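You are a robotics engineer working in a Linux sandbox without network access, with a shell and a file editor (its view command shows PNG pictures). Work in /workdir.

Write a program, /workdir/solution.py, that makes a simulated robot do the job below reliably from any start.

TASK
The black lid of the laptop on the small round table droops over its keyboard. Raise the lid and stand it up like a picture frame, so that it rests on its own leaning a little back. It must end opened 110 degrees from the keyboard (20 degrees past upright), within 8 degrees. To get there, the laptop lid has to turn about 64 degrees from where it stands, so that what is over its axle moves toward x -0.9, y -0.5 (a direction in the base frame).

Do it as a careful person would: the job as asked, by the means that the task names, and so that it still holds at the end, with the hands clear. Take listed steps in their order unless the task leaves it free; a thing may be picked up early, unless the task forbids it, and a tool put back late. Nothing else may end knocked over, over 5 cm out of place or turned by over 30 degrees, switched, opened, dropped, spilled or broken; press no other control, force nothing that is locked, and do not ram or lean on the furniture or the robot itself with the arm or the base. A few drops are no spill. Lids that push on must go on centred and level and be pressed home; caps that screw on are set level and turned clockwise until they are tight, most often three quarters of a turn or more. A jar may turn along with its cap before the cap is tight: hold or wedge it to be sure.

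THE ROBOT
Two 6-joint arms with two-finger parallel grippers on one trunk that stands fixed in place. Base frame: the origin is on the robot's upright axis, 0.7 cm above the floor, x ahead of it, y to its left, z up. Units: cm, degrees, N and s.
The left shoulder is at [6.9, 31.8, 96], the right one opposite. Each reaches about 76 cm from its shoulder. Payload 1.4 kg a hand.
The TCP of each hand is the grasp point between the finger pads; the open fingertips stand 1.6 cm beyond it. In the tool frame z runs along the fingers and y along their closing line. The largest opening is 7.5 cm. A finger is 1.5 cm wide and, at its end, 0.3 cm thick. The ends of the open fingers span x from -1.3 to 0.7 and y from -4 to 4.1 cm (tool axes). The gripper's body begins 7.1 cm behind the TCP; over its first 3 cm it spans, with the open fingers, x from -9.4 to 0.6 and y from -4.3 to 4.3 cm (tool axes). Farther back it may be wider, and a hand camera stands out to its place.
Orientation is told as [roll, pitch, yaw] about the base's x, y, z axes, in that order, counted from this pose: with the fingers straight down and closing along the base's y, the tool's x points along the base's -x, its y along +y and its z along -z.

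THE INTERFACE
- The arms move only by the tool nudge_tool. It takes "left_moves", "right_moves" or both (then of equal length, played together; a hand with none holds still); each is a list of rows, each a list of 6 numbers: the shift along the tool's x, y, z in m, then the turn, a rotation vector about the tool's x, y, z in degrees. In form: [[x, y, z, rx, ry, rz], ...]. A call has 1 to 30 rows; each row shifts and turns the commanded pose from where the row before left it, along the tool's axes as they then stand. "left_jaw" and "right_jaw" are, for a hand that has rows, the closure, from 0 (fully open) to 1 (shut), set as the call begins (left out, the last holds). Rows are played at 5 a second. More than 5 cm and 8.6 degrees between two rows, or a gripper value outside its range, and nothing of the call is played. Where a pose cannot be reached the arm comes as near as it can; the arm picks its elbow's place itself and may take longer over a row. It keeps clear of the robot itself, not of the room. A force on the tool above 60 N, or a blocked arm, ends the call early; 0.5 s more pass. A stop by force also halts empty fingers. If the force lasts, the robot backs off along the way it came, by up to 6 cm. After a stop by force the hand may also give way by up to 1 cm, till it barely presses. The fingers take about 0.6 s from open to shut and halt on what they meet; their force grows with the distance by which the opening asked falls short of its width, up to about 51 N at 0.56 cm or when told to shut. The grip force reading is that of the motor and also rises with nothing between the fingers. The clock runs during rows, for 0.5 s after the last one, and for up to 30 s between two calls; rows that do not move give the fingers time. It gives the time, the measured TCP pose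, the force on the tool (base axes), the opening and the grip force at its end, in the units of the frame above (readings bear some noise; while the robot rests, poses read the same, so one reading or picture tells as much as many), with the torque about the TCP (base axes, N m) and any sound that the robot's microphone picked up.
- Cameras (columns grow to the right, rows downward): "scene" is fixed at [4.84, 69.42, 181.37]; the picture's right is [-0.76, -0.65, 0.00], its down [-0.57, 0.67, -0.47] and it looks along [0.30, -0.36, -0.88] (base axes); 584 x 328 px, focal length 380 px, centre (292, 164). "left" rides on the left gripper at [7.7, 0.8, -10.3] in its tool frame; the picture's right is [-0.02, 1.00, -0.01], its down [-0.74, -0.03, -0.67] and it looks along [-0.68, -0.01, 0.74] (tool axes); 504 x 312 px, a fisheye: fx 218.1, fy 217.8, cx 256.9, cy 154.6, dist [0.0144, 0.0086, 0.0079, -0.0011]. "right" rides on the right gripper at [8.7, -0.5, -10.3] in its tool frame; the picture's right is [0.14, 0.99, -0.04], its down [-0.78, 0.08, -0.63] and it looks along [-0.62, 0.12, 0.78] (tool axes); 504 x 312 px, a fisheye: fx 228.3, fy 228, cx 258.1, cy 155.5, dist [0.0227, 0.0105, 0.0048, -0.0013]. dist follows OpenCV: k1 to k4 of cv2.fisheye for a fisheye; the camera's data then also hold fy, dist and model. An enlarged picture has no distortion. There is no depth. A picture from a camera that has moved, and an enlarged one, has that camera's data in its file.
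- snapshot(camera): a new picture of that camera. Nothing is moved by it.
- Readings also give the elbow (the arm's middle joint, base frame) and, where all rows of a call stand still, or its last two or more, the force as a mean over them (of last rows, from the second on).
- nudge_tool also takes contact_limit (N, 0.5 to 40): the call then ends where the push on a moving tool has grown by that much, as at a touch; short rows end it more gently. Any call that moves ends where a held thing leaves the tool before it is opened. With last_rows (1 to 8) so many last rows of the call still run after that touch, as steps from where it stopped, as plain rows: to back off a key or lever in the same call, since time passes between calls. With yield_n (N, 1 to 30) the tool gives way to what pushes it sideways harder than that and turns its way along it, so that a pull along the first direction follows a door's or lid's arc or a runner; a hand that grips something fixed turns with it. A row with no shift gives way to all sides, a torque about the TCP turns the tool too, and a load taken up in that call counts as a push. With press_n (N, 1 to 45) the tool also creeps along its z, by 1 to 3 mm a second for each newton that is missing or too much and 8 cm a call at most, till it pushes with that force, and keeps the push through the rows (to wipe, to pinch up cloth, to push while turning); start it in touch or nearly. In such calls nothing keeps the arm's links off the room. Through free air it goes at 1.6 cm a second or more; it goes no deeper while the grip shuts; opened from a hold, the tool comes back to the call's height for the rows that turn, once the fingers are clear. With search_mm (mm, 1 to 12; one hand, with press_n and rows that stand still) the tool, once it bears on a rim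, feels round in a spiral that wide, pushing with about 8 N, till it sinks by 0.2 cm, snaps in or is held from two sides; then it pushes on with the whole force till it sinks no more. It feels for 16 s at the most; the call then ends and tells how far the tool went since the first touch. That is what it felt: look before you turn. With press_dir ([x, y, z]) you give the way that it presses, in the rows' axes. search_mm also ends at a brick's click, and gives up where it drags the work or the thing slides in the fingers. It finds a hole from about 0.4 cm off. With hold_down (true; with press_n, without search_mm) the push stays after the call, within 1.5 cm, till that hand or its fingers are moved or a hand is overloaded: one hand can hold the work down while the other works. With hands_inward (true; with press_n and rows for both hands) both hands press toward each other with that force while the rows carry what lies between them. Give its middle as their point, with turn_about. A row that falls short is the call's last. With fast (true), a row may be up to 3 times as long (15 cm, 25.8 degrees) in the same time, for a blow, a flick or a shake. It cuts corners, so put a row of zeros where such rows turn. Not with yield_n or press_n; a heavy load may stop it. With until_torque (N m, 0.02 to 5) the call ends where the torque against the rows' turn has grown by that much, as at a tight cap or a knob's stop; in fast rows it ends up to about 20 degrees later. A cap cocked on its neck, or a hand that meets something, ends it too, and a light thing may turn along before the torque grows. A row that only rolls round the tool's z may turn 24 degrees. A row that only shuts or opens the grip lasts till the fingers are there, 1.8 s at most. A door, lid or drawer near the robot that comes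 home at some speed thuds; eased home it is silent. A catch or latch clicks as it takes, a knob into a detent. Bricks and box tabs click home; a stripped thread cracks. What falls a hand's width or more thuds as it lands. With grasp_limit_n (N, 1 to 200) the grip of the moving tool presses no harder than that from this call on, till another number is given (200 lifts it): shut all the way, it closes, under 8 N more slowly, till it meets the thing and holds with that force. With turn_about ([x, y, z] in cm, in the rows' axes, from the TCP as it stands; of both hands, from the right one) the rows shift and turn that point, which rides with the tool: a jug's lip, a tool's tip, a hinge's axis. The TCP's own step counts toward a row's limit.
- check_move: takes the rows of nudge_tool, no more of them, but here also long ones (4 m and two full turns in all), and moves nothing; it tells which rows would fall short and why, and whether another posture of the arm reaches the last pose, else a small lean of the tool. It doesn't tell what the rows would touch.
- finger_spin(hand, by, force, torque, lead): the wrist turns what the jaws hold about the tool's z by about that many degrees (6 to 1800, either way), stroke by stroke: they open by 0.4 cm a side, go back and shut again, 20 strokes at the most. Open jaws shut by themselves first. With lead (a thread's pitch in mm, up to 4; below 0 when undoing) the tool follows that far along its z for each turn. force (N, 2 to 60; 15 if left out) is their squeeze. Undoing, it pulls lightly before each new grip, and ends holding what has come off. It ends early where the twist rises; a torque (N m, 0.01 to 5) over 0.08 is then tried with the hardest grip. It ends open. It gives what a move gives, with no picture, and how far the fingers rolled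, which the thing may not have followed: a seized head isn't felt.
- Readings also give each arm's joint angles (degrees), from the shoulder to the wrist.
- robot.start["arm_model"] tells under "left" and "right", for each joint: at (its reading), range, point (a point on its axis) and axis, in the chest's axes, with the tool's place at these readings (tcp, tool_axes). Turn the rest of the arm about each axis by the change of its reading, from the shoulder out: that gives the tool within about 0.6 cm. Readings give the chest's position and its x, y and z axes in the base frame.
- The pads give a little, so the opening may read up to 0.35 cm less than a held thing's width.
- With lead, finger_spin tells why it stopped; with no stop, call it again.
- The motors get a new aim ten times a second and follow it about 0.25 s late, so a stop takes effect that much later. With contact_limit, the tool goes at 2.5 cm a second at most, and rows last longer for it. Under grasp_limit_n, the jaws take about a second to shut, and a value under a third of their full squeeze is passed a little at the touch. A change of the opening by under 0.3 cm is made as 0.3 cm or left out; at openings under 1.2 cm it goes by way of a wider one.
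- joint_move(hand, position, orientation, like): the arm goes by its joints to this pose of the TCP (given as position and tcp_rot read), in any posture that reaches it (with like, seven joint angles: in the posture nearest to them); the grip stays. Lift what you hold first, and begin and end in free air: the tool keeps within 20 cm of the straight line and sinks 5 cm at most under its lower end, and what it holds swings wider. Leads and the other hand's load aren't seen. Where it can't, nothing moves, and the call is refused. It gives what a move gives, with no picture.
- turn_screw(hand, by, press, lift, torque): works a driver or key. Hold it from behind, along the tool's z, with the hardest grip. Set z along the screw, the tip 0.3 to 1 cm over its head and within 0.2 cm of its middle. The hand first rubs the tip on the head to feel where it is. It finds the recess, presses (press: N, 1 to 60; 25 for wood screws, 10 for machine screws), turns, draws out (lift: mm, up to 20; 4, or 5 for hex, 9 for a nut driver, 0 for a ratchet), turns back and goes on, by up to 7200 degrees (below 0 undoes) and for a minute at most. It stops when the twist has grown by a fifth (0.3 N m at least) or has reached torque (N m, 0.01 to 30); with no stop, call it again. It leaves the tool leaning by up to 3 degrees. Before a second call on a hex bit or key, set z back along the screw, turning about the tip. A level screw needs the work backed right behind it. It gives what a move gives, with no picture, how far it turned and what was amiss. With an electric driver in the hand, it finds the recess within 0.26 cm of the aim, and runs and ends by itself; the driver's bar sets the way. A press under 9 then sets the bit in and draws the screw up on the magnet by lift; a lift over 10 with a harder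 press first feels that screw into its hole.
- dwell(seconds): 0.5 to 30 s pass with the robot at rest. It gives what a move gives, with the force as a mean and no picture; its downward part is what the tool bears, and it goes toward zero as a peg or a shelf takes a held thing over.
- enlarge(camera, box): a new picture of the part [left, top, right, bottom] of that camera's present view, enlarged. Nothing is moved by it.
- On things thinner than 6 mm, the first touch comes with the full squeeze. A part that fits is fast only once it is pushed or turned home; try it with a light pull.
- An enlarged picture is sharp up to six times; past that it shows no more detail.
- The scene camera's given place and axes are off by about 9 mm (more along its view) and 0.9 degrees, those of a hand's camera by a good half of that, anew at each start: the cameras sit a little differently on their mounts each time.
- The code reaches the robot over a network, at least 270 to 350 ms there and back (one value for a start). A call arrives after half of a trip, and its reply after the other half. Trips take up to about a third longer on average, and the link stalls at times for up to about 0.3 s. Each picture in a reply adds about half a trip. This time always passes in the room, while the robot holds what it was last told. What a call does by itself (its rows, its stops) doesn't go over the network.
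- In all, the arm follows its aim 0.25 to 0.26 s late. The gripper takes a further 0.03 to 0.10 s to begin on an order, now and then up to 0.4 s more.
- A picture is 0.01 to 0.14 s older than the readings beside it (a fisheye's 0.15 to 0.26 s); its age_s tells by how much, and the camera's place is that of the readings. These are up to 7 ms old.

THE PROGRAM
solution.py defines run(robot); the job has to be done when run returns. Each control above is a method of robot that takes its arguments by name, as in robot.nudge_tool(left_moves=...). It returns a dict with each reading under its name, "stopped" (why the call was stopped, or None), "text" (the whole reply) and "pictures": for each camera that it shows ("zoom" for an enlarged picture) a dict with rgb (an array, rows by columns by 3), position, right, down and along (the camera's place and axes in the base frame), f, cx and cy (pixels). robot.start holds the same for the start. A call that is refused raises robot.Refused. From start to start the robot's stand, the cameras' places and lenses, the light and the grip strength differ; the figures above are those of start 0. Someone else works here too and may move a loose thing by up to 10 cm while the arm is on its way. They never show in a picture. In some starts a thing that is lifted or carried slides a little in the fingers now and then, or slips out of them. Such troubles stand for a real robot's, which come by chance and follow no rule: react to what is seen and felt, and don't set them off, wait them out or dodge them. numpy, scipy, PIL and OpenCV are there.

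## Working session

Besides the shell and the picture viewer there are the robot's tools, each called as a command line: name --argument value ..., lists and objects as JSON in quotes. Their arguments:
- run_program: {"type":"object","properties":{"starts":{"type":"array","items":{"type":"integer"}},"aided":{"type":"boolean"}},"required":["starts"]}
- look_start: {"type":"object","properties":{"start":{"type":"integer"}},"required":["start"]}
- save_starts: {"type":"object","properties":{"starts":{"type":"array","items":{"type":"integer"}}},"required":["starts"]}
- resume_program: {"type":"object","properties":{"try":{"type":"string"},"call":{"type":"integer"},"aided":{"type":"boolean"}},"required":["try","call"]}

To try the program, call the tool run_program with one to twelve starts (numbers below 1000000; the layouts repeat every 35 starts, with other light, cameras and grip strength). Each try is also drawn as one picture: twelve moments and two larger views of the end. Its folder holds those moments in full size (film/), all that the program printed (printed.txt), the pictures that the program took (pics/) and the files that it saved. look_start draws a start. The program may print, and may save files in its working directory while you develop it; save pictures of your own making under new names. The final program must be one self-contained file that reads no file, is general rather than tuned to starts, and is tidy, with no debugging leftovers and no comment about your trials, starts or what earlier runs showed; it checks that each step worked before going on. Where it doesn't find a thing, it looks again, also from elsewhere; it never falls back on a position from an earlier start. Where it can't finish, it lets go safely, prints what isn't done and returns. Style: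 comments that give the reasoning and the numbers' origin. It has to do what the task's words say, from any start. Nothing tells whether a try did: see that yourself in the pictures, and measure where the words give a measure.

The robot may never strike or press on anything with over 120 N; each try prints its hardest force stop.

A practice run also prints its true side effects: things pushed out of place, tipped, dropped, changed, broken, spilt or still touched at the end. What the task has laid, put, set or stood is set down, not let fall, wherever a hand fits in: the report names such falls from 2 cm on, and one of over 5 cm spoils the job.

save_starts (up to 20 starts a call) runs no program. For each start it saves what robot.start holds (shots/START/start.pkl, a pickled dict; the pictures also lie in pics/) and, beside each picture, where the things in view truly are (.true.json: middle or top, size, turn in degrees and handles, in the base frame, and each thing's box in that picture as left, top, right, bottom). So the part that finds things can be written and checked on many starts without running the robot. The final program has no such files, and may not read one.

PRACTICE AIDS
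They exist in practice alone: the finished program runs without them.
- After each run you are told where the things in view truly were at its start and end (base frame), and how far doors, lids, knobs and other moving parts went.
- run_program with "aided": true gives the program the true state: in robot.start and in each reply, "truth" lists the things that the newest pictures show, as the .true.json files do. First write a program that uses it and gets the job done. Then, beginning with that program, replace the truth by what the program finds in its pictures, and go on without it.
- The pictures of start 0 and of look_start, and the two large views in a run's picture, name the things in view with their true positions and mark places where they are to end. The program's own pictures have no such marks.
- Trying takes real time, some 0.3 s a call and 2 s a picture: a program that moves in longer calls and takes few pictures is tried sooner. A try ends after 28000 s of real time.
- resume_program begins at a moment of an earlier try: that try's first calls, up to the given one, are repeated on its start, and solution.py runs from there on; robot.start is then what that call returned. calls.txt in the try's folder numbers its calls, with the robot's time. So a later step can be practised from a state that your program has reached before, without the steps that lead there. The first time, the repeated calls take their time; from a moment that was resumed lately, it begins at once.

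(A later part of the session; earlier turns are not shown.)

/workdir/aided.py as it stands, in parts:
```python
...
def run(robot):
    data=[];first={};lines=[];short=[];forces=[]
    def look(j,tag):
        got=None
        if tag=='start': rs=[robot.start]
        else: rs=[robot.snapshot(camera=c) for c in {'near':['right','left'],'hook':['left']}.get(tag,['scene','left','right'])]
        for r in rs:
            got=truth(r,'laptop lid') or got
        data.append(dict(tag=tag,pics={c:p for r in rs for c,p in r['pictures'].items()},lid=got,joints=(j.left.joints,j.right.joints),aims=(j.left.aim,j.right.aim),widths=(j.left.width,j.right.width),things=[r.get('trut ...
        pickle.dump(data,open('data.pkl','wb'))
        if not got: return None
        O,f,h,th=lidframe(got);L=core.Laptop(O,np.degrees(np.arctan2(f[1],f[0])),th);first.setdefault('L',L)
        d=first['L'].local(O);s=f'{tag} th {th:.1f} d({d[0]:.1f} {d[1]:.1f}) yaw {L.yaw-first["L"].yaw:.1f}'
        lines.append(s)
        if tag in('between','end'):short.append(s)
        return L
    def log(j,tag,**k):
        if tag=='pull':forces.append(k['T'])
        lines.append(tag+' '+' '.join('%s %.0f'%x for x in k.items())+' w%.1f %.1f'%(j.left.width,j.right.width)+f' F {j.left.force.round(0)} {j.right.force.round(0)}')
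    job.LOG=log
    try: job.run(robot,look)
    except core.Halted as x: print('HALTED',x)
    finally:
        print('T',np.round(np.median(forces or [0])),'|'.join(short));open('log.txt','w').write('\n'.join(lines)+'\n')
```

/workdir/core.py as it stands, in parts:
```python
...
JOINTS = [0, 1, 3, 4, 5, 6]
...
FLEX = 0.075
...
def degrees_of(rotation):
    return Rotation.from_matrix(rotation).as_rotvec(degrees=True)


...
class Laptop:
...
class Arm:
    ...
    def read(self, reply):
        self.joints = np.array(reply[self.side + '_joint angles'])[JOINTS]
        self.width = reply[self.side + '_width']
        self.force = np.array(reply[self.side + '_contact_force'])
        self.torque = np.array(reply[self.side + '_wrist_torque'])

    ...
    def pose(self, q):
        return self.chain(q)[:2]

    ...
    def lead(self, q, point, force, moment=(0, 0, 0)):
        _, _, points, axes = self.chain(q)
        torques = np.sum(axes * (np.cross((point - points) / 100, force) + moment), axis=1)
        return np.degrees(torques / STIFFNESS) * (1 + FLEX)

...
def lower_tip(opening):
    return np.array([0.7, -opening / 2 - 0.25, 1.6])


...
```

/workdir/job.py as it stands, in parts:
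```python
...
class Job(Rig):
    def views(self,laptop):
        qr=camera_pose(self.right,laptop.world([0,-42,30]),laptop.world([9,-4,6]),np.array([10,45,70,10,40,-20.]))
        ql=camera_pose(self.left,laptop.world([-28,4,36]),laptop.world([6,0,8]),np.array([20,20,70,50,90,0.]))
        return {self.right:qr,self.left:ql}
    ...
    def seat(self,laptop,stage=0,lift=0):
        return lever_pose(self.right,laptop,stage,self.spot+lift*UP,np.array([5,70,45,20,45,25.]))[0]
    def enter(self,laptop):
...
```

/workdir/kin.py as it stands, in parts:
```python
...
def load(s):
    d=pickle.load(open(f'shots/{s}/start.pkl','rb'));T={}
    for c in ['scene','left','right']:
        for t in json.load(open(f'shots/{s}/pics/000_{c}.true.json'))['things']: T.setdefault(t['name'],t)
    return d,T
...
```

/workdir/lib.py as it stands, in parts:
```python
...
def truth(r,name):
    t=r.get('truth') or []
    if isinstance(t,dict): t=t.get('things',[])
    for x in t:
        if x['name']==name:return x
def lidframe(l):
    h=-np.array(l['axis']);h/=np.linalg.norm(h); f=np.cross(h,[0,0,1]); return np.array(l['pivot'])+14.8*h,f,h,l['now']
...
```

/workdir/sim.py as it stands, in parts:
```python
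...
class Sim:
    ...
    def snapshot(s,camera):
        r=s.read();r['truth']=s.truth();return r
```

View /workdir/runs/027_start10/film.png

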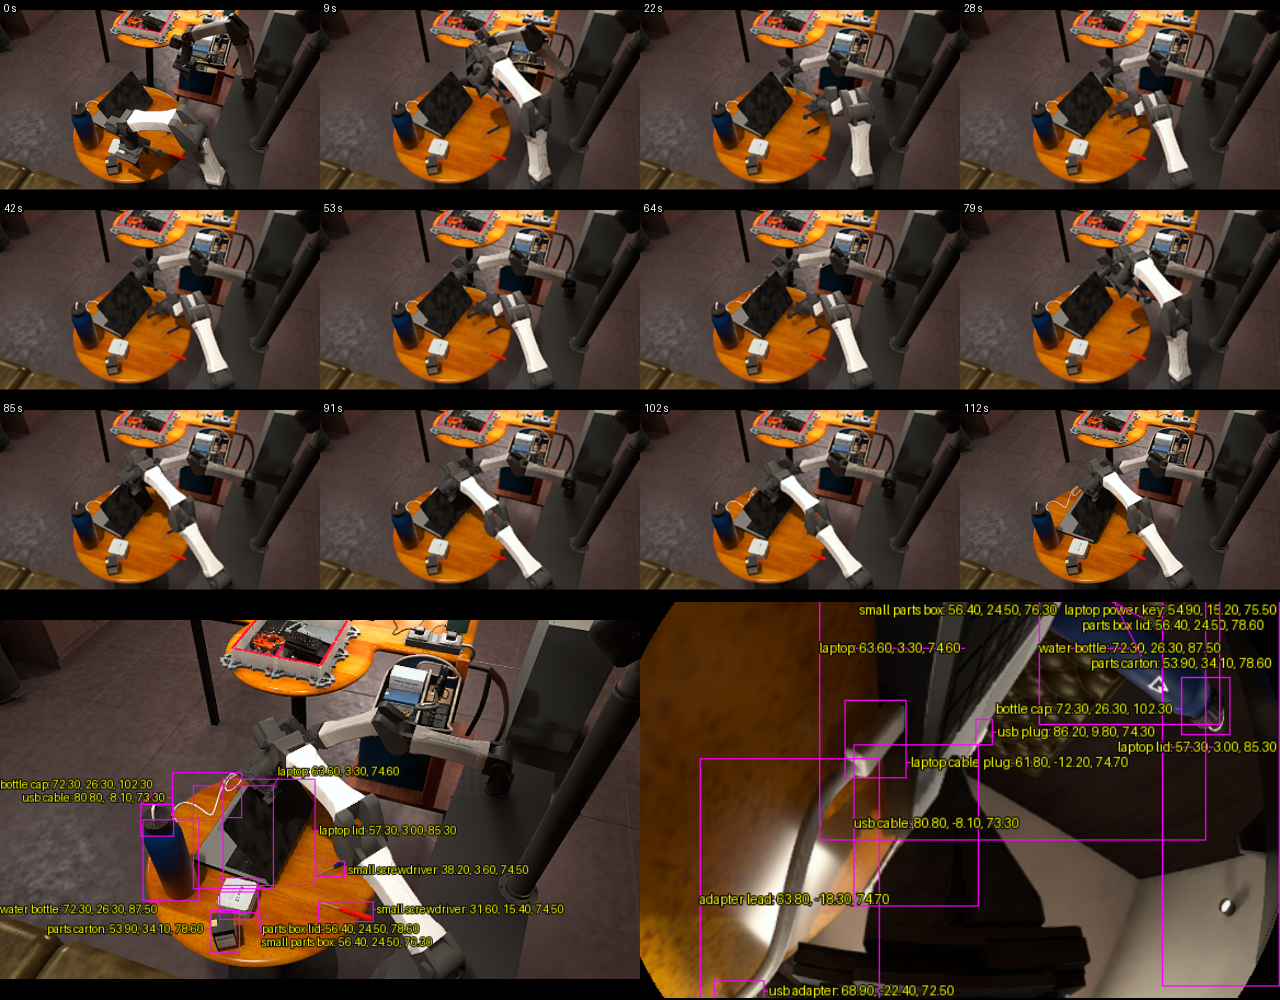

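```bash
cd /workdir; ls runs/027_start10 runs/024* runs/026*; tail -n 3 runs/027_start10/calls.txt | cut -c1-900; tail -n 2 runs/027_start12/calls.txt | cut -c1-900; cat exp4.py exp5.py
```

```text
runs/024_start12:
calls.txt
data.pkl
film.png
log.txt
printed.txt
solution.py

runs/024_start3:
calls.txt
data.pkl
film.png
log.txt
printed.txt
solution.py

runs/026_start16:
calls.txt
film
film.png
pics
printed.txt
solution.py

runs/027_start10:
calls.txt
data.pkl
film
film.png
log.txt
pics
printed.txt
solution.py
63 107.4 s nudge_tool
64 108.7 s nudge_tool
65 111.5 s nudge_tool
40 62.5 s nudge_tool
41 64.2 s nudge_tool
import sys; sys.path.insert(0,'/workdir')
import numpy as np, job, core
from core import *
from lib import truth, lidframe
np.set_printoptions(precision=1,suppress=True,linewidth=200)
def run(robot):
    O,f,h,th=lidframe(truth(robot.start,'laptop lid') or truth(robot.snapshot(camera='scene'),'laptop lid'));L=Laptop(O,np.degrees(np.arctan2(f[1],f[0])),th)
    j=job.Job(robot);j.look=lambda t:None;R=j.right
    j.move(j.views(L),{j.left:0,R:0})
    q,spot=j.enter(L)
    j.move({R:j.press(L,q,[0,0,-20])},step=1.5,wait=1)
    print('20',R.force,R.joints,R.aim)
    p,r=R.pose(q);t=p+r@lower_tip(0);aim=lambda n:R.pose(q+R.lead(q,t,np.array([0,0,-n])))
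    last=20
    r0=R.pose(R.aim)[1]
    for n in (24,30,36,42):
        d=np.array([-.62,-.15,-.77]);d/=np.linalg.norm(d)
        rep=robot.nudge_tool(right_moves=[[0]*6]*25,press_n=n,press_dir=(r0.T@d).tolist(),hold_down=True);R.read(rep)
        print(n,d,rep['time'],rep['stopped'],R.force,R.torque,R.joints,j.tip(L));
        tx=rep['text'];print('  ',[l[:200] for l in tx.split('\n') if not l.startswith(('left','right_','chest','time','right joints'))])
        if rep['stopped']:break
    rep=robot.dwell(seconds=2);R.read(rep);print(R.force,R.joints)
import sys; sys.path.insert(0,'/workdir')
import numpy as np, aided, core
np.set_printoptions(precision=1,suppress=True,linewidth=200)
old=core.Rig.move
def move(self,goals,*a,**k):
    before={x.side:(x.aim.copy(),x.joints.copy()) for x in goals};nud=self.robot.nudge_tool;last={}
    class P:
        def __getattr__(s,n): return getattr(rob,n)
        def nudge_tool(s,**kw): last['r']=rob.nudge_tool(**kw);last['k']=kw;return last['r']
    rob=self.robot;self.robot=P()
    try: old(self,goals,*a,**k)
    except core.Halted:
        for x,q in goals.items(): print(x.side,'aim0',before[x.side][0],'q0',before[x.side][1],'goal',q,'q',x.joints,'lead',x.pose(q)[0]-x.pose(before[x.side][1])[0],len(last['k'][x.side+'_moves']))
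        print(last['r']['text'][:700]);raise
    finally: self.robot=rob
core.Rig.move=move
run=aided.run
```

```bash
cd /workdir; python - <<'E'
s=open('aided.py').read()
s=s.replace("    job.LOG=log\n","""    job.LOG=log;moves=[];old=core.Rig.move
    class Spy:
        def __getattr__(s,n): return getattr(robot,n)
        def nudge_tool(s,**kw):
            r=robot.nudge_tool(**kw);moves[-1]['calls'].append((kw,{k:v for k,v in r.items() if k not in('pictures','truth')}));return r
    def move(self,goals,*a,**k):
        self.robot=Spy();moves.append(dict(before={x.side:(x.aim.copy(),x.joints.copy()) for x in(self.left,self.right)},goals={x.side:q for x,q in goals.items()},calls=[],line=len(lines)));return old(self,goals,*a,**k)
    core.Rig.move=move
""")
s=s.replace("    finally:\n","    finally:\n        pickle.dump((({k:v for k,v in robot.start.items() if k!='pictures'}),moves),open('moves.pkl','wb'))\n")
open('aided.py','w').write(s)
E
cp aided.py solution.py
```

```text
(no output)
```

run_program --starts '[10,12,34]' --aided true

```text
start 10: the program ran to its end; ended at 112 s after 66 calls; force stops 0; side effects: laptop was pushed out of place; laptop is still touched; laptop lid is still touched; picture: runs/028_start10/film.png
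truly, at the start (base frame, cm): laptop lid middle [63.5, 1.9, 84.4], turned to 51.0 degrees (shut 0.0, open 130.0); parts carton middle [53.9, 34.1, 78.6], turned 126.0 degrees; parts box lid middle [56.4, 24.5, 78.6], turned 101.0 degrees; small parts box middle [56.4, 24.5, 76.3], turned 101.0 degrees; small screwdriver middle [31.6, 15.4, 74.5], turned -86.0 degrees; adapter lead middle [65.2, -19.7, 74.2]; small screwdriver middle [38.2, 3.6, 74.5], turned 146.0 degrees; water bottle middle [72.3, 26.3, 87.5], turned 123.0 degrees; bottle cap middle [72.3, 26.3, 102.3], turned 123.0 degrees; laptop middle [68.3, 1.4, 74.6], turned 174.0 degrees
truly, at the end (base frame, cm): laptop lid middle [57.0, 2.8, 85.2], turned to 58.9 degrees (shut 0.0, open 130.0); laptop cable plug middle [61.9, -12.3, 74.7], turned -175.0 degrees; adapter lead middle [63.9, -18.4, 74.7]; usb adapter middle [69.0, -22.4, 72.5], turned 47.0 degrees; laptop middle [63.2, 3.4, 74.6], turned -175.0 degrees; usb cable middle [80.5, -8.1, 73.4]; laptop power key middle [54.1, 15.0, 75.5], slid to -0.0 (shut 0.0, open 0.1); usb plug middle [86.1, 9.8, 74.3], turned 140.0 degrees; small screwdriver middle [38.2, 3.6, 74.5], turned 146.0 degrees; parts box lid middle [56.4, 24.5, 78.6], turned 101.0 degrees; water bottle middle [72.3, 26.3, 87.5], turned 123.0 degrees; bottle cap middle [72.3, 26.3, 102.3], turned 123.0 degrees; small parts box middle [56.4, 24.5, 76.3], turned 101.0 degrees; parts carton middle [53.9, 34.1, 78.6], turned 126.0 degrees; small screwdriver middle [31.6, 15.4, 74.5], turned -86.0 degrees
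truly, parts that move: laptop lid turns from 0 (shut) to 130 (open) degrees: 51 at the start, 50.8 to 58.9 on the way, 58.9 at the end; laptop power key slides from 0 (shut) to 1 (open) mm: -0 at the start, -0 to -0 on the way, -0 at the end
HALTED stopped in row 5 (left hand): the arm was blocked (hand on something outside); the commanded pose is now the measured one
T 18.0 between th 58.7 d(0.0 0.7) yaw -1.1

start 12: the program ran to its end; ended at 69 s after 44 calls; force stops 0; side effects: laptop is still touched; laptop lid is still touched; picture: runs/028_start12/film.png
truly, at the start (base frame, cm): laptop lid middle [63.2, -3.7, 85.3], turned to 62.1 degrees (shut 0.0, open 130.0); parts carton middle [60.1, 29.1, 78.1], turned 84.0 degrees; parts box lid middle [58.9, 18.2, 78.3], turned 109.0 degrees; small screwdriver middle [33.4, 11.7, 74.3], turned -48.0 degrees; small parts box middle [58.9, 18.2, 76.0], turned 109.0 degrees; adapter lead middle [65.4, -25.7, 74.0]; laptop cable plug middle [64.7, -19.7, 74.4], turned 170.0 degrees; small screwdriver middle [39.8, -2.2, 74.3], turned 116.0 degrees; water bottle middle [70.2, 20.7, 87.2], turned 85.0 degrees; bottle cap middle [70.2, 20.7, 102.1], turned 85.0 degrees; laptop middle [69.8, -4.8, 74.4], turned 170.0 degrees
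truly, at the end (base frame, cm): laptop lid middle [63.0, -3.6, 85.3], turned to 62.4 degrees (shut 0.0, open 130.0); laptop cable plug middle [64.6, -19.6, 74.4], turned 171.0 degrees; laptop middle [69.7, -4.7, 74.4], turned 171.0 degrees; adapter lead middle [65.4, -25.6, 73.9]; usb cable middle [80.4, -15.0, 73.6]; usb adapter middle [69.6, -28.7, 70.4], turned 14.0 degrees; small screwdriver middle [39.8, -2.2, 74.3], turned 116.0 degrees; usb plug middle [89.7, 2.3, 74.0], turned 96.0 degrees; small parts box middle [58.9, 18.2, 76.0], turned 109.0 degrees; parts box lid middle [58.9, 18.2, 78.3], turned 109.0 degrees; small screwdriver middle [33.4, 11.7, 74.3], turned -48.0 degrees; water bottle middle [70.2, 20.7, 87.2], turned 85.0 degrees; parts carton middle [60.1, 29.1, 78.1], turned 84.0 degrees; bottle cap middle [70.2, 20.7, 102.1], turned 85.0 degrees
truly, parts that move: laptop lid turns from 0 (shut) to 130 (open) degrees: 62.1 at the start, 61.8 to 62.4 on the way, 62.4 at the end
HALTED stopped in row 2 (right hand): the arm was blocked (hand on something outside); the commanded pose is now the measured one
T 0.0

start 34: the program ran to its end; ended at 207 s after 124 calls; force stops 0; side effects: none; picture: runs/028_start34/film.png
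truly, at the start (base frame, cm): laptop lid middle [65.5, 0.5, 83.4], turned to 48.7 degrees (shut 0.0, open 130.0); parts carton middle [52.3, 31.9, 77.6], turned 138.0 degrees; parts box lid middle [59.6, 24.8, 77.8], turned 77.0 degrees; small screwdriver middle [34.5, 15.8, 73.8], turned -51.0 degrees; small parts box middle [59.6, 24.8, 75.5], turned 77.0 degrees; small screwdriver middle [39.2, -4.4, 73.8], turned 128.0 degrees; adapter lead middle [65.8, -21.1, 73.5]; water bottle middle [72.7, 22.0, 86.7], turned 105.0 degrees; bottle cap middle [72.7, 22.0, 101.6], turned 105.0 degrees
truly, at the end (base frame, cm): laptop lid middle [64.3, 0.5, 84.2], turned to 56.2 degrees (shut 0.0, open 130.0); small screwdriver middle [34.5, 15.8, 73.8], turned -51.0 degrees; bottle cap middle [72.7, 22.0, 101.6], turned 105.0 degrees; small screwdriver middle [39.2, -4.4, 73.8], turned 128.0 degrees; parts box lid middle [59.6, 24.8, 77.8], turned 77.0 degrees; parts carton middle [52.3, 31.9, 77.6], turned 138.0 degrees; small parts box middle [59.6, 24.8, 75.5], turned 77.0 degrees; water bottle middle [72.7, 22.0, 86.7], turned 105.0 degrees; long screw middle [58.6, 26.4, 73.7], turned -163.0 degrees; adapter lead middle [65.7, -21.2, 73.4]; laptop cable plug middle [64.9, -15.2, 73.9], turned 171.0 degrees; laptop middle [69.9, -0.4, 73.9], turned 171.0 degrees; usb adapter middle [69.8, -24.0, 69.5], turned 10.0 degrees
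truly, parts that move: laptop lid turns from 0 (shut) to 130 (open) degrees: 48.7 at the start, 48.5 to 56.4 on the way, 56.2 at the end; laptop power key slides from 0 (shut) to 1 (open) mm: -0 at the start, -0 to -0 on the way, -0 at the end
T 30.0 between th 56.3 d(-0.3 0.1) yaw 0.0|between th 56.2 d(-0.1 -0.2) yaw 0.0|between th 56.2 d(-0.1 -0.2) yaw 0.0|between th 56.2 d(-0.1 -0.2) yaw 0.0|end th 56.2 d(-0.1 -0.2) yaw 0.0
```

```bash
cd /workdir; cat > an1.py <<'E'
import pickle,sys,numpy as np
from core import *
np.set_printoptions(precision=0,suppress=True,linewidth=200)
def show(run,side,last):
    start,moves=pickle.load(open(f'runs/{run}/moves.pkl','rb'));a=Arm(start,side);print(run,side)
    for m in (moves[-last:] if isinstance(last,int) else moves[last[0]:last[1]]):
        if side not in m['goals']:continue
        r=m['calls'][-1][1];q=np.array(r[side+'_joint angles'])[JOINTS];g=m['goals'][side];p,R=a.pose(q);pg,Rg=a.pose(g)
        print(' rows',len(m['calls'][-1][0][side+'_moves']),'q',q,'dq',g-q,'lead %.1f rot %.0f'%(np.linalg.norm(pg-p),np.linalg.norm(degrees_of(R.T@Rg))),'F',np.array(r[side+'_contact_force']),'t',r['time'],(r['stopped'] or '')[:20], [l[:150] for l in r['text'].split('\n') if not l.startswith(('left','right','chest','time','stopped'))])
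if __name__=='__main__':
    show('028_start10','left',4);show('028_start12','right',5);show('028_start34','left',(56,68))
E
python an1.py
```

```text
028_start10 left
 rows 2 q [ 29.  66.  26.  54.  91. 110.] dq [ 4.  6.  3. 28. -7. -6.] lead 18.4 rot 39 F [10.  3.  7.] t 106.3  []
 rows 2 q [ 29.  64.  29.  55.  91. 110.] dq [ 4.  5.  2. 28. -7. -6.] lead 17.9 rot 38 F [10.  3.  6.] t 107.6  []
 rows 2 q [ 29.  63.  30.  56.  91. 110.] dq [ 5.  4.  4. 28. -8. -6.] lead 18.0 rot 39 F [12.  2.  6.] t 108.8  []
 rows 5 q [ 29.  63.  29.  54.  97. 110.] dq [ 4.  9.  5. 31. -6. -8.] lead 22.9 rot 47 F [-10.   8.   3.] t 111.4 stopped in row 5 (le ['stops so far: 1']
028_start12 right
 rows 3 q [  6.  84.  26.  38.  50. -35.] dq [ 5.  9.  5. 25. -9. -5.] lead 20.2 rot 37 F [17. -4. 13.] t 62.7  []
 rows 2 q [  6.  84.  26.  38.  50. -35.] dq [ 5.  9.  5. 25. -9. -5.] lead 20.6 rot 38 F [17. -4. 14.] t 63.9  []
 rows 2 q [  6.  84.  24.  39.  50. -37.] dq [ 5.  9.  7. 25. -8. -6.] lead 20.9 rot 38 F [ 8. -7. 16.] t 65.3  []
 rows 2 q [  6.  83.  26.  38.  50. -37.] dq [ 5.  9.  5. 25. -8. -6.] lead 20.6 rot 38 F [16. -5. 14.] t 66.6  []
 rows 2 q [  6.  84.  25.  34.  52. -36.] dq [  6.   9.   5.  31. -10.  -8.] lead 22.8 rot 43 F [-1. -0.  2.] t 68.3 stopped in row 2 (ri ['stops so far: 1']
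028_start34 left
 rows 3 q [ 31.  66.  33.  41.  93. 104.] dq [ 3. 10. -4. 33. -6. -4.] lead 19.6 rot 40 F [-7.  5.  0.] t 110.4  []
 rows 2 q [ 31.  64.  38.  42.  92. 105.] dq [ 3. 11. -9. 36. -6. -4.] lead 17.4 rot 38 F [ 5. -2. -2.] t 111.7  []
 rows 3 q [ 31.  57.  48.  38.  92. 106.] dq [  3.  16. -20.  41.  -6.  -4.] lead 16.0 rot 38 F [ 8. -4.  1.] t 113.2  []
 rows 3 q [ 32.  49.  59.  34.  94. 109.] dq [  3.  17. -24.  44.  -6.  -4.] lead 14.6 rot 38 F [ 6. -3.  1.] t 114.7  []
 rows 3 q [ 32.  49.  60.  32. 100. 110.] dq [  2.  15. -21.  42.  -6.  -4.] lead 15.0 rot 39 F [-2.  2. -2.] t 116.4  []
 rows 2 q [ 32.  50.  57.  35. 100. 109.] dq [  2.  16. -19.  41.  -6.  -4.] lead 16.1 rot 39 F [ 4. -1.  0.] t 118.7  []
 rows 3 q [ 32.  45.  64.  28. 102. 110.] dq [  2.  16. -23.  44.  -7.  -4.] lead 14.4 rot 38 F [ 6. -4.  0.] t 120.2  []
 rows 3 q [ 33.  42.  70.  25. 103. 111.] dq [  2.  16. -25.  45.  -7.  -3.] lead 13.5 rot 38 F [ 6. -3.  1.] t 121.7  []
 rows 2 q [ 34.  41.  71.  25. 104. 111.] dq [  2.  15. -23.  45.  -7.  -3.] lead 13.4 rot 38 F [ 6. -3.  0.] t 123.1  []
 rows 2 q [ 35.  39.  74.  23. 106. 112.] dq [  2.  16. -24.  45.  -8.  -3.] lead 12.9 rot 38 F [ 6. -3.  0.] t 124.3  []
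 rows 3 q [ 35.  39.  74.  25. 107. 112.] dq [  2.  16. -22.  45.  -8.  -3.] lead 14.2 rot 40 F [-3.  3. -0.] t 125.8  []
 rows 2 q [ 35.  39.  74.  25. 107. 112.] dq [  2.  15. -21.  44.  -8.  -4.] lead 14.2 rot 40 F [-4.  4. -0.] t 127.1  []
```

```bash
cd /workdir; python -c "
from an1 import *
show('028_start10','right',3)
import glob
for run in ['028_start10','028_start12','028_start34']:
    start,moves=pickle.load(open(f'runs/{run}/moves.pkl','rb'))
    for side in ('left','right'):
        a=Arm(start,side);out=[]
        for m in moves:
            if side not in m['goals']:continue
            r=m['calls'][-1][1];q=np.array(r[side+'_joint angles'])[JOINTS];g=m['goals'][side]
            if r['stopped']: q=m['before'][side][1]
            p,R=a.pose(q);pg,Rg=a.pose(g);out.append((round(np.linalg.norm(degrees_of(R.T@Rg)),1),round(np.linalg.norm(pg-p),1),bool(r['stopped'])))
        print(run,side,[tuple(map(float,o)) for o in sorted(out)[-4:]])
"; cat runs/026_start16/printed.txt | cut -c1-250; grep -n "pull\|strad" runs/028_start34/log.txt | head -24 | cut -c1-80
```

```text
028_start10 right
 rows 2 q [ 5. 94. 23. 14. 43. 40.] dq [-2.  9.  7.  8. 21. -7.] lead 20.7 rot 30 F [-1.  1. 25.] t 107.6  []
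 rows 2 q [ 5. 94. 23. 15. 42. 40.] dq [-2.  9.  7.  8. 21. -7.] lead 20.7 rot 30 F [-2.  1. 25.] t 108.8  []
 rows 5 q [ 5. 94. 23. 12. 38. 42.] dq [-2. 10.  7. 10. 25. -9.] lead 22.1 rot 34 F [-4.  0.  3.] t 111.4 stopped in row 5 (le ['stops so far: 1']
028_start10 left [(38.6, 18.0, 0.0), (38.7, 18.4, 0.0), (39.1, 19.4, 0.0), (43.2, 20.9, 1.0)]
028_start10 right [(29.6, 20.9, 0.0), (29.8, 20.7, 0.0), (29.8, 20.7, 1.0), (30.2, 17.5, 0.0)]
028_start12 left [(10.1, 6.9, 0.0), (10.2, 7.0, 0.0), (10.2, 7.0, 0.0), (10.6, 7.1, 0.0)]
028_start12 right [(37.6, 20.9, 1.0), (37.8, 20.6, 0.0), (38.3, 20.6, 0.0), (38.3, 20.9, 0.0)]
028_start34 left [(42.2, 20.9, 0.0), (42.3, 20.5, 0.0), (42.6, 20.8, 0.0), (43.2, 21.6, 0.0)]
028_start34 right [(29.9, 21.4, 0.0), (29.9, 21.9, 0.0), (31.4, 18.3, 0.0), (31.6, 21.9, 0.0)]
20 [-1.5 -1.6 19.8] [ 0.1 93.8 25.1 10.2 44.5 38.9] [  0.6 103.2  29.7  23.6  55.9  34. ]
24 [-0.6 -0.2 -0.8] 25.0 stopped in row 25 (right hand): the arm was blocked (hand on something outside); the commanded pose is now the measured one [-7.5 -1.3  7.4] [-0.2  0.4  0.3] [ -0.4  89.5  40.4 -11.8  42.8  41.9] [ 14.5 -11.5   0.3]
   ['stops so far: 1', 'stopped in row 25 (right hand): the arm was blocked (hand on something outside); the commanded pose is now the measured one']
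[-0.9 -0.8  1.9] [ -0.4  89.4  39.9 -11.1  43.1  41.8]
31:straddled skew 80 est 58 r 231 w7.5 0.0 F [ 2. -0.  6.] [ 1.  0. 18.]
32:pull c 17 j4 49 s 78 T 0 I 8 F 0 Q 0 est 59 r 230 z -1 w7.5 0.0 F [-2.  3.  6
33:pull c 17 j4 52 s 74 T 1 I 8 F 1 Q 0 est 59 r 231 z -1 w7.5 0.0 F [-2.  2.  4
34:pull c 17 j4 56 s 73 T 5 I 10 F 2 Q 0 est 60 r 233 z -1 w7.5 0.0 F [ 9. -2.  
35:pull c 17 j4 63 s 72 T 10 I 14 F 4 Q 0 est 60 r 235 z -1 w7.5 0.0 F [4. 2. 7.
36:pull c 20 j4 66 s 71 T 14 I 16 F 6 Q 0 est 61 r 235 z -1 w7.5 0.0 F [6. 2. 7.
37:pull c 23 j4 68 s 71 T 19 I 17 F 8 Q 0 est 61 r 236 z -1 w7.5 0.0 F [6. 2. 6.
38:pull c 29 j4 69 s 70 T 23 I 18 F 10 Q 0 est 61 r 249 z 13 w7.5 0.0 F [ 7. -3.
39:pull c 35 j4 68 s 70 T 28 I 19 F 13 Q 0 est 62 r 250 z 13 w7.5 0.0 F [ 6. -2.
40:pull c 35 j4 69 s 69 T 28 I 19 F 13 Q 0 est 63 r 251 z 13 w7.5 0.0 F [ 3. -1.
41:pull c 35 j4 69 s 68 T 28 I 18 F 13 Q 0 est 64 r 252 z 13 w7.5 0.0 F [ 7. -4.
42:pull c 35 j4 70 s 66 T 29 I 18 F 13 Q 0 est 65 r 253 z 13 w7.5 0.0 F [ 7. -2.
43:pull c 35 j4 71 s 64 T 30 I 17 F 13 Q 0 est 67 r 240 z 13 w7.5 0.0 F [ 5. -3.
44:pull c 32 j4 74 s 62 T 30 I 17 F 13 Q 0 est 69 r 232 z 13 w7.5 0.0 F [-7.  5.
45:pull c 17 j4 77 s 56 T 31 I 17 F 14 Q 0 est 72 r 210 z 13 w7.5 0.0 F [ 5. -2.
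46:pull c 17 j4 79 s 50 T 32 I 14 F 14 Q 0 est 77 r 224 z 13 w7.5 0.0 F [ 8. -4.
47:pull c 17 j4 78 s 40 T 29 I 11 F 13 Q 0 est 82 r 236 z 13 w7.5 0.0 F [ 6. -3.
48:pull c 17 j4 74 s 34 T 25 I 14 F 9 Q 12 est 81 r 233 z 12 w5.7 0.0 F [-2.  2.
49:pull c 17 j4 76 s 36 T 31 I 16 F 10 Q 17 est 85 r 216 z 13 w1.5 0.0 F [ 4. -1
50:pull c 17 j4 72 s 32 T 30 I 13 F 10 Q 19 est 88 r 223 z 19 w0.0 0.0 F [ 6. -4
51:pull c 17 j4 70 s 27 T 30 I 10 F 10 Q 20 est 90 r 234 z 14 w0.0 0.0 F [ 6. -3
52:pull c 17 j4 70 s 24 T 32 I 11 F 10 Q 22 est 92 r 228 z 13 w0.0 0.0 F [ 6. -3
53:pull c 17 j4 68 s 22 T 34 I 9 F 11 Q 26 est 93 r 234 z 18 w0.0 0.0 F [ 6. -3.
54:pull c 17 j4 69 s 21 T 38 I 12 F 11 Q 30 est 93 r 234 z 17 w0.0 0.0 F [-3.  3
```

```bash
cd /workdir; python -c "
from an1 import *
np.set_printoptions(precision=1)
start,moves=pickle.load(open(f'runs/028_start34/moves.pkl','rb'))
for m in moves:
    if 34<=m['line']<=40:
        r=m['calls'][-1][1];print(m['line'],r['time'],r['chest position'],r['right_position'],r['right_tcp_rot'],r['right_joint angles'],r['right_contact_force'],r['left_position'],r['left_joint angles'])
print(r['text'])
"; ls runs/028_start34/film
```

```text
34 97.9 [-0.05, 0.01, 96.0] [69.61, -13.26, 74.42] [61.4, -18.8, -27.0] [2.9, 93.0, 0.0, 26.0, 9.5, 46.8, 40.3] [-1.8, 0.6, 23.3] [65.34, -7.27, 91.02] [29.5, 72.7, 0.0, 22.6, 39.9, 93.6, 103.8]
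35 99.4 [-0.04, 0.01, 96.0] [69.63, -13.28, 74.44] [61.4, -18.8, -27.0] [2.9, 93.1, 0.0, 25.8, 9.6, 46.9, 40.3] [-1.2, 0.1, 23.1] [65.26, -7.32, 90.99] [29.6, 72.7, 0.0, 22.8, 40.0, 93.6, 103.7]
36 100.7 [-0.04, 0.01, 96.0] [69.64, -13.28, 74.44] [61.4, -18.8, -27.0] [2.9, 93.1, 0.0, 25.7, 9.6, 46.9, 40.3] [-1.6, 0.8, 23.0] [65.16, -7.35, 91.02] [29.6, 73.3, 0.0, 21.2, 41.1, 93.5, 103.7]
37 102.4 [0.0, 0.01, 96.0] [69.82, -12.86, 75.69] [63.8, -19.3, -26.7] [3.0, 92.5, 0.0, 26.0, 7.6, 44.9, 41.4] [-5.5, -0.4, 1.2] [65.83, -7.6, 92.03] [29.6, 72.0, 0.0, 23.6, 37.4, 94.1, 104.1]
38 103.8 [0.0, 0.01, 96.0] [69.88, -12.9, 75.82] [64.2, -19.4, -26.9] [2.9, 91.9, 0.0, 27.3, 6.5, 44.8, 41.6] [11.2, 0.5, -4.7] [65.63, -7.53, 92.21] [29.6, 69.4, 0.0, 28.4, 34.9, 93.9, 104.0]
39 105.2 [0.0, 0.01, 96.0] [69.87, -12.89, 75.79] [64.2, -19.4, -26.9] [2.9, 91.9, 0.0, 27.3, 6.5, 44.8, 41.6] [6.3, 0.4, -1.1] [65.48, -7.44, 92.35] [29.6, 68.4, 0.0, 30.0, 34.3, 93.9, 104.1]
40 106.4 [0.0, 0.01, 96.0] [69.87, -12.9, 75.79] [64.2, -19.4, -26.9] [2.9, 91.9, 0.0, 27.3, 6.5, 44.8, 41.7] [7.2, 0.3, -2.0] [65.3, -7.4, 92.5] [29.7, 67.2, 0.0, 32.1, 33.4, 94.0, 104.1]
time: 106.4
left_position: [65.3, -7.4, 92.5]
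left_tcp_rot: [-46.9, 7.7, 72.8]
left_contact_force: [7.3, -3.9, 0.0]
left_wrist_torque: [-0.09, -0.11, 0.03]
left_width: 7.49
left_gripper_force: 0.8
left_joint angles: [29.7, 67.2, 0.0, 32.1, 33.4, 94.0, 104.1]
left_elbow: [28.87, 16.9, 106.2]
right_position: [69.87, -12.9, 75.79]
right_tcp_rot: [64.2, -19.4, -26.9]
right_contact_force: [7.2, 0.3, -2.0]
right_wrist_torque: [0.08, 0.0, 0.05]
right_width: 0.0
right_gripper_force: 42.4
right_joint angles: [2.9, 91.9, 0.0, 27.3, 6.5, 44.8, 41.7]
right_elbow: [34.31, -28.6, 95.12]
left joints allow a turn about the tool's z of: [10.0, -10.0]
right joints allow a turn about the tool's z of: [70.0, -160.0]
chest position: [0.0, 0.01, 96.0]
chest axes: [[1.0, 0.0, 0.0], [0.0, 1.0, 0.0], [0.0, 0.0, 1.0]]
00_0s.png
01_15s.png
02_35s.png
03_52s.png
04_69s.png
05_83s.png
06_101s.png
07_120s.png
08_142s.png
09_164s.png
10_196s.png
11_207s.png
```

View /workdir/runs/028_start34/film.png

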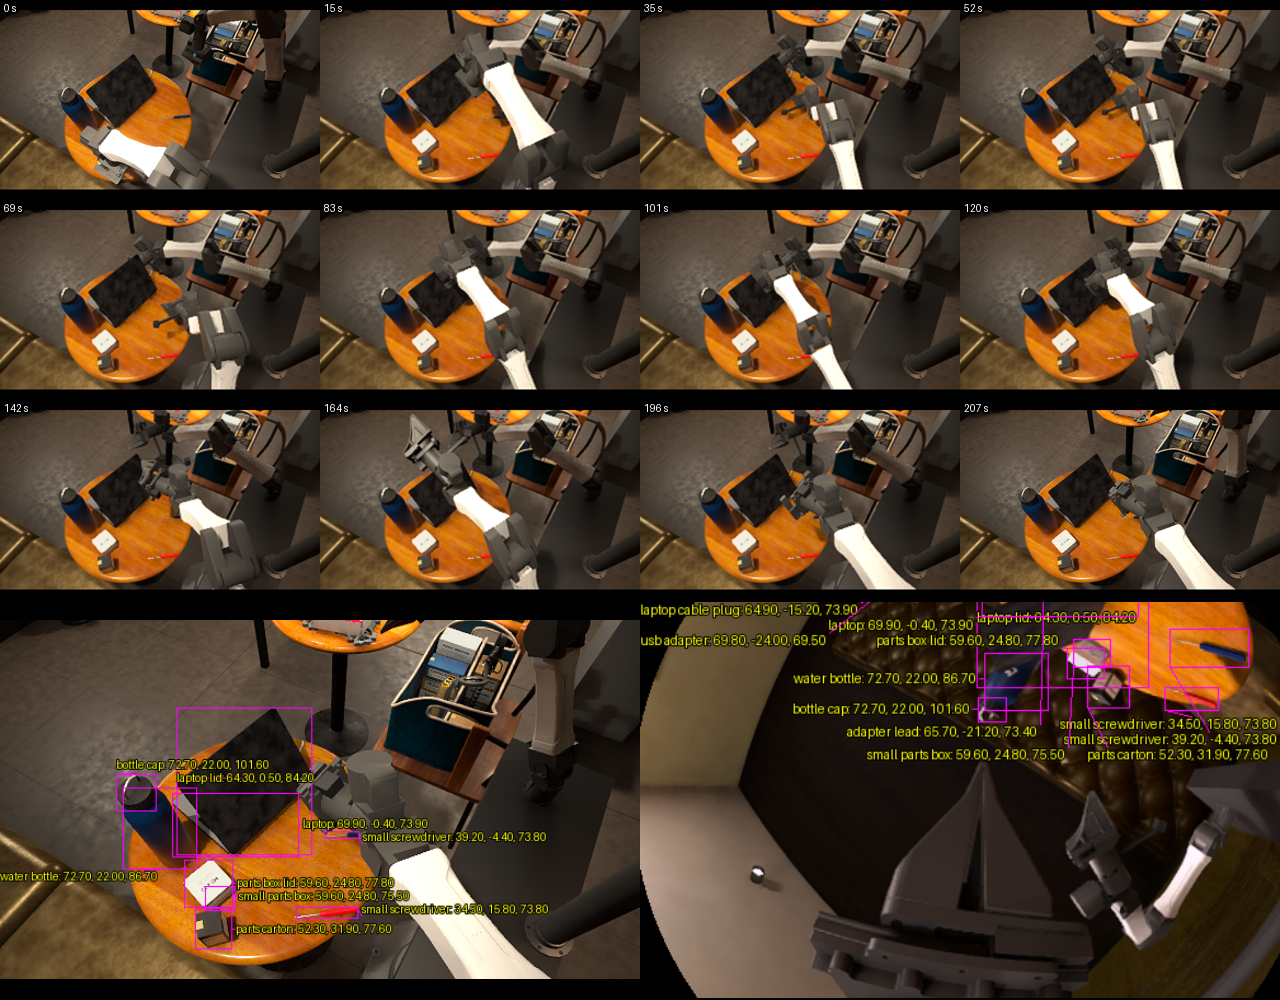

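```bash
cd /workdir; python -c "
from an1 import *
start,moves=pickle.load(open(f'runs/028_start34/moves.pkl','rb'))
for i,m in enumerate(moves):
    r=m['calls'][-1][1]
    if m['line']==37: print(i,r['text'],r['stopped'],[k for k in r]);n=i
    ex=[l[:200] for l in r['text'].split('\n') if not l.startswith(('left_','right_','chest','time','left joints','right joints'))]
    if ex: print(i,m['line'],ex)
show('028_start34','left',(n-2,n+2))
" | cut -c1-420 | head -50
```

```text
50 time: 102.4
left_position: [65.83, -7.6, 92.03]
left_tcp_rot: [-46.7, 7.6, 73.0]
left_contact_force: [6.8, -2.8, 0.7]
left_wrist_torque: [-0.03, -0.08, 0.04]
left_width: 7.49
left_gripper_force: 0.7
left_joint angles: [29.6, 72.0, 0.0, 23.6, 37.4, 94.1, 104.1]
left_elbow: [29.59, 16.6, 104.21]
right_position: [69.82, -12.86, 75.69]
right_tcp_rot: [63.8, -19.3, -26.7]
right_contact_force: [-5.5, -0.4, 1.2]
right_wrist_torque: [0.11, -0.01, 0.01]
right_width: 0.0
right_gripper_force: 42.2
right_joint angles: [3.0, 92.5, 0.0, 26.0, 7.6, 44.9, 41.4]
right_elbow: [34.32, -28.5, 94.79]
left joints allow a turn about the tool's z of: [0.0, -10.0]
right joints allow a turn about the tool's z of: [70.0, -160.0]
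chest position: [0.0, 0.01, 96.0]
chest axes: [[1.0, 0.0, 0.0], [0.0, 1.0, 0.0], [0.0, 0.0, 1.0]] None ['stopped', 'text', 'time', 'left_position', 'left_tcp_rot', 'left_contact_force', 'left_wrist_torque', 'left_width', 'left_gripper_force', 'left_joint angles', 'left_elbow', 'right_position', 'right_tcp_rot', 'right_contact_force', 'right_wrist_torque', 'right_width', 'right_gripper_force', 'right_joint angles', 'right_elbow', "left joints allow a 
028_start34 left
 rows 3 q [ 30.  73.  23.  40.  94. 104.] dq [ 3.  4.  6. 26. -4. -3.] lead 19.4 rot 37 F [6. 2. 7.] t 99.4  []
 rows 2 q [ 30.  73.  21.  41.  94. 104.] dq [ 3.  4.  8. 27. -5. -4.] lead 20.2 rot 39 F [6. 2. 6.] t 100.7  []
 rows 2 q [ 30.  72.  24.  37.  94. 104.] dq [ 3.  5.  5. 32. -6. -4.] lead 21.6 rot 43 F [ 7. -3.  1.] t 102.4  []
 rows 2 q [ 30.  69.  28.  35.  94. 104.] dq [ 4.  7.  0. 34. -6. -4.] lead 20.9 rot 42 F [ 6. -2. -1.] t 103.8  []
```

```bash
cd /workdir; cat > exp6.py <<'E'
import sys; sys.path.insert(0,'/workdir')
import numpy as np, job, core
from core import *
from lib import truth, lidframe
np.set_printoptions(precision=0,suppress=True,linewidth=200)
def run(robot):
    O,f,h,th=lidframe(truth(robot.start,'laptop lid') or truth(robot.snapshot(camera='scene'),'laptop lid'));L=Laptop(O,np.degrees(np.arctan2(f[1],f[0])),th)
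    j=job.Job(robot);j.look=lambda t:None;R=j.right
    j.move(j.views(L),{j.left:0,R:0})
    j.enter(L)
    for stage in (1.5,0,3):
        q=j.seat(L,stage);p,r=R.pose(q);t=p+r@lower_tip(0)
        j.move({R:j.seat(L,stage,1)},step=2)
        out=[]
        for n in [10,20]+list(range(24,56,2)):
            g=q+R.lead(q,t,np.array([0,0,-n]));was=R.joints
            try: j.move({R:g},step=1.5,wait=1);s=''
            except Halted as x: s=str(x)[:50]
            est=R.joints-R.lead(R.joints,R.pose(R.joints)[0],R.force,R.torque)/(1+FLEX)
            bad=s or abs(est-g).max()>10;m=was if bad else R.joints
            (a,A),(b,B)=R.pose(m),R.pose(g)
            out.append(f'{stage} {n} q{m} dq{g-m} lead {np.linalg.norm(a-b):.1f} rot {np.linalg.norm(degrees_of(A.T@B)):.0f} F{R.force} esterr{est-g} {s}')
            if bad: R.aim=est;break
        print('\n'.join(out[-3:]))
E
cp exp6.py solution.py
```

```text
(no output)
```

run_program --starts '[2,16]' --aided true

```text
start 2: the program ran to its end; ended at 49 s after 24 calls; force stops 0; side effects: laptop is still touched; picture: runs/029_start2/film.png
truly, at the start (base frame, cm): laptop lid middle [55.1, -2.6, 86.1], turned to 62.3 degrees (shut 0.0, open 130.0); parts carton middle [52.1, 30.3, 79.6], turned 106.0 degrees; parts box lid middle [52.8, 19.7, 79.1], turned 96.0 degrees; small parts box middle [52.8, 19.7, 76.8], turned 96.0 degrees; adapter lead middle [55.3, -24.7, 74.7]; small screwdriver middle [30.2, 12.9, 75.2], turned -124.0 degrees; usb adapter middle [59.6, -27.9, 71.5], turned 7.0 degrees; small screwdriver middle [32.6, -3.1, 75.2], turned 127.0 degrees; water bottle middle [68.9, 19.3, 88.0], turned 139.0 degrees; bottle cap middle [68.9, 19.3, 102.9], turned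 139.0 degrees; usb cable middle [67.7, -16.5, 75.0]; laptop middle [61.6, -4.3, 75.2], turned 165.0 degrees
truly, at the end (base frame, cm): laptop lid middle [55.2, -2.6, 86.1], turned to 62.0 degrees (shut 0.0, open 130.0); laptop cable plug middle [55.1, -18.6, 75.2], turned 165.0 degrees; adapter lead middle [55.3, -24.7, 74.7]; laptop middle [61.6, -4.3, 75.2], turned 165.0 degrees; usb cable middle [67.7, -16.5, 75.0]; usb plug middle [78.5, -7.0, 74.9], turned 58.0 degrees; small screwdriver middle [32.6, -3.1, 75.2], turned 127.0 degrees; small screwdriver middle [30.2, 12.9, 75.2], turned -124.0 degrees; parts box lid middle [52.8, 19.7, 79.1], turned 96.0 degrees; small parts box middle [52.8, 19.7, 76.8], turned 96.0 degrees; bottle cap middle [68.9, 19.3, 102.9], turned 139.0 degrees; water bottle middle [68.9, 19.3, 88.0], turned 139.0 degrees; parts carton middle [52.1, 30.3, 79.6], turned 106.0 degrees
truly, parts that move: laptop lid turns from 0 (shut) to 130 (open) degrees: 62.3 at the start, 62 to 62.3 on the way, 62 at the end
1.5 30 q[ 2. 62. 76.  6. 46.  9.] dq[ 0. 11.  6. 14. 17. -5.] lead 19.7 rot 32 F[ 1.  0. 27.] esterr[-0. -0. -0. -1.  1.  0.] 
1.5 32 q[ 2. 62. 76.  6. 46.  9.] dq[ 0. 11.  6. 16. 18. -6.] lead 21.0 rot 35 F[ 7.  1. 27.] esterr[ 0. -0.  1.  3. -3.  0.] 
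1.5 34 q[ 2. 62. 76.  6. 46.  9.] dq[ 0. 12.  7. 17. 19. -6.] lead 22.5 rot 37 F[-7.  0.  4.] esterr[ -1. -13.  -7. -24. -16.   6.] stopped in row 3 (right hand): the arm was blocked
0 26 q[-1. 65. 79. -2. 37. 28.] dq[-1. 12.  1. 11. 19. -5.] lead 17.0 rot 28 F[ 8.  1. 25.] esterr[ 1. -1.  6.  6. -4. -1.] 
0 28 q[-1. 65. 79. -2. 38. 28.] dq[-1. 12.  1. 12. 20. -5.] lead 18.4 rot 30 F[12.  2. 25.] esterr[ 1. -2.  6.  9. -5. -0.] 
0 30 q[-1. 65. 79. -2. 38. 28.] dq[-1. 13.  2. 13. 21. -6.] lead 19.9 rot 33 F[-7.  1.  5.] esterr[ -0. -14.  -2. -21. -18.   6.] stopped in row 3 (right hand): the arm was blocked
3 10 q[  5.  64.  59.  36.  42. -39.] dq[-1.  3.  6. -6. 10.  1.] lead 7.3 rot 11 F[ 4. -0. 13.] esterr[ 1.  2. -1. 13. -5. -2.]

start 16: the program ran to its end; ended at 46 s after 19 calls; force stops 0; side effects: laptop is still touched; picture: runs/029_start16/film.png
truly, at the start (base frame, cm): laptop lid middle [63.4, -2.0, 84.5], turned to 61.0 degrees (shut 0.0, open 130.0); parts carton middle [55.9, 29.8, 78.0], turned 131.0 degrees; parts box lid middle [58.1, 19.6, 77.7], turned 104.0 degrees; small parts box middle [58.1, 19.6, 75.4], turned 104.0 degrees; small screwdriver middle [38.1, 11.0, 73.7], turned -33.0 degrees; small screwdriver middle [38.0, -2.8, 73.7], turned 144.0 degrees; adapter lead middle [65.8, -23.9, 73.3]; water bottle middle [75.8, 18.2, 86.6], turned 66.0 degrees; bottle cap middle [75.8, 18.2, 101.5], turned 66.0 degrees; usb cable middle [76.7, -14.4, 73.7]; laptop middle [69.8, -2.9, 73.8], turned 171.0 degrees
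truly, at the end (base frame, cm): laptop lid middle [63.0, -2.0, 84.5], turned to 60.7 degrees (shut 0.0, open 130.0); usb cable middle [76.7, -14.6, 73.5]; laptop cable plug middle [64.2, -17.9, 73.8], turned 170.0 degrees; adapter lead middle [64.9, -24.0, 73.4]; laptop middle [69.3, -3.0, 73.8], turned 170.0 degrees; small screwdriver middle [38.1, 11.0, 73.7], turned -33.0 degrees; small screwdriver middle [38.0, -2.8, 73.7], turned 144.0 degrees; parts box lid middle [58.1, 19.6, 77.7], turned 104.0 degrees; water bottle middle [75.8, 18.2, 86.6], turned 66.0 degrees; bottle cap middle [75.8, 18.2, 101.5], turned 66.0 degrees; small parts box middle [58.1, 19.6, 75.4], turned 104.0 degrees; parts carton middle [55.9, 29.8, 78.0], turned 131.0 degrees
truly, parts that move: laptop lid turns from 0 (shut) to 130 (open) degrees: 61 at the start, 60.7 to 61 on the way, 60.7 at the end
1.5 24 q[ 3. 90. 26. 20. 48. 17.] dq[ 0. 11.  5. 15. 12. -4.] lead 21.1 rot 31 F[-1. -1. 24.] esterr[ 0. -0.  1.  0.  0.  1.] 
1.5 26 q[ 3. 90. 26. 20. 48. 17.] dq[ 0. 12.  5. 17. 13. -5.] lead 22.6 rot 34 F[ 4.  0. 26.] esterr[ 0.  0.  2.  4. -2.  1.] 
1.5 28 q[ 3. 90. 26. 20. 48. 17.] dq[ 0. 13.  6. 18. 14. -5.] lead 24.5 rot 37 F[-9. -0.  4.] esterr[ -1. -13.  -5. -29.  -9.   6.] stopped in row 3 (right hand): the arm was blocked
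0 10 q[ 2. 93. 21. 23. 40. 37.] dq[-1.  5.  6. -7. 10. -1.] lead 9.9 rot 12 F[8. 2. 9.] esterr[ 2. -6. 15.  7. -7. -2.] 
3 20 q[  7.  88.  22.  26.  66. -15.] dq[ 0.  8.  7. 17.  2. -0.] lead 20.5 rot 33 F[-2.  0. 18.] esterr[-1.  0. -3. -4.  4. -0.] 
3 24 q[  7.  89.  20.  26.  66. -15.] dq[ 0.  9. 11. 20.  3. -0.] lead 24.2 rot 39 F[ 1.  0. 22.] esterr[-0.  2. -4.  1.  3.  1.] 
3 26 q[  7.  89.  20.  26.  66. -15.] dq[ 0. 10. 11. 21.  3. -1.] lead 26.1 rot 42 F[-10.  -2.   4.] esterr[ -0. -11.  -9. -34.  -2.  -0.] stopped in row 3 (right hand): the arm was blocked
```

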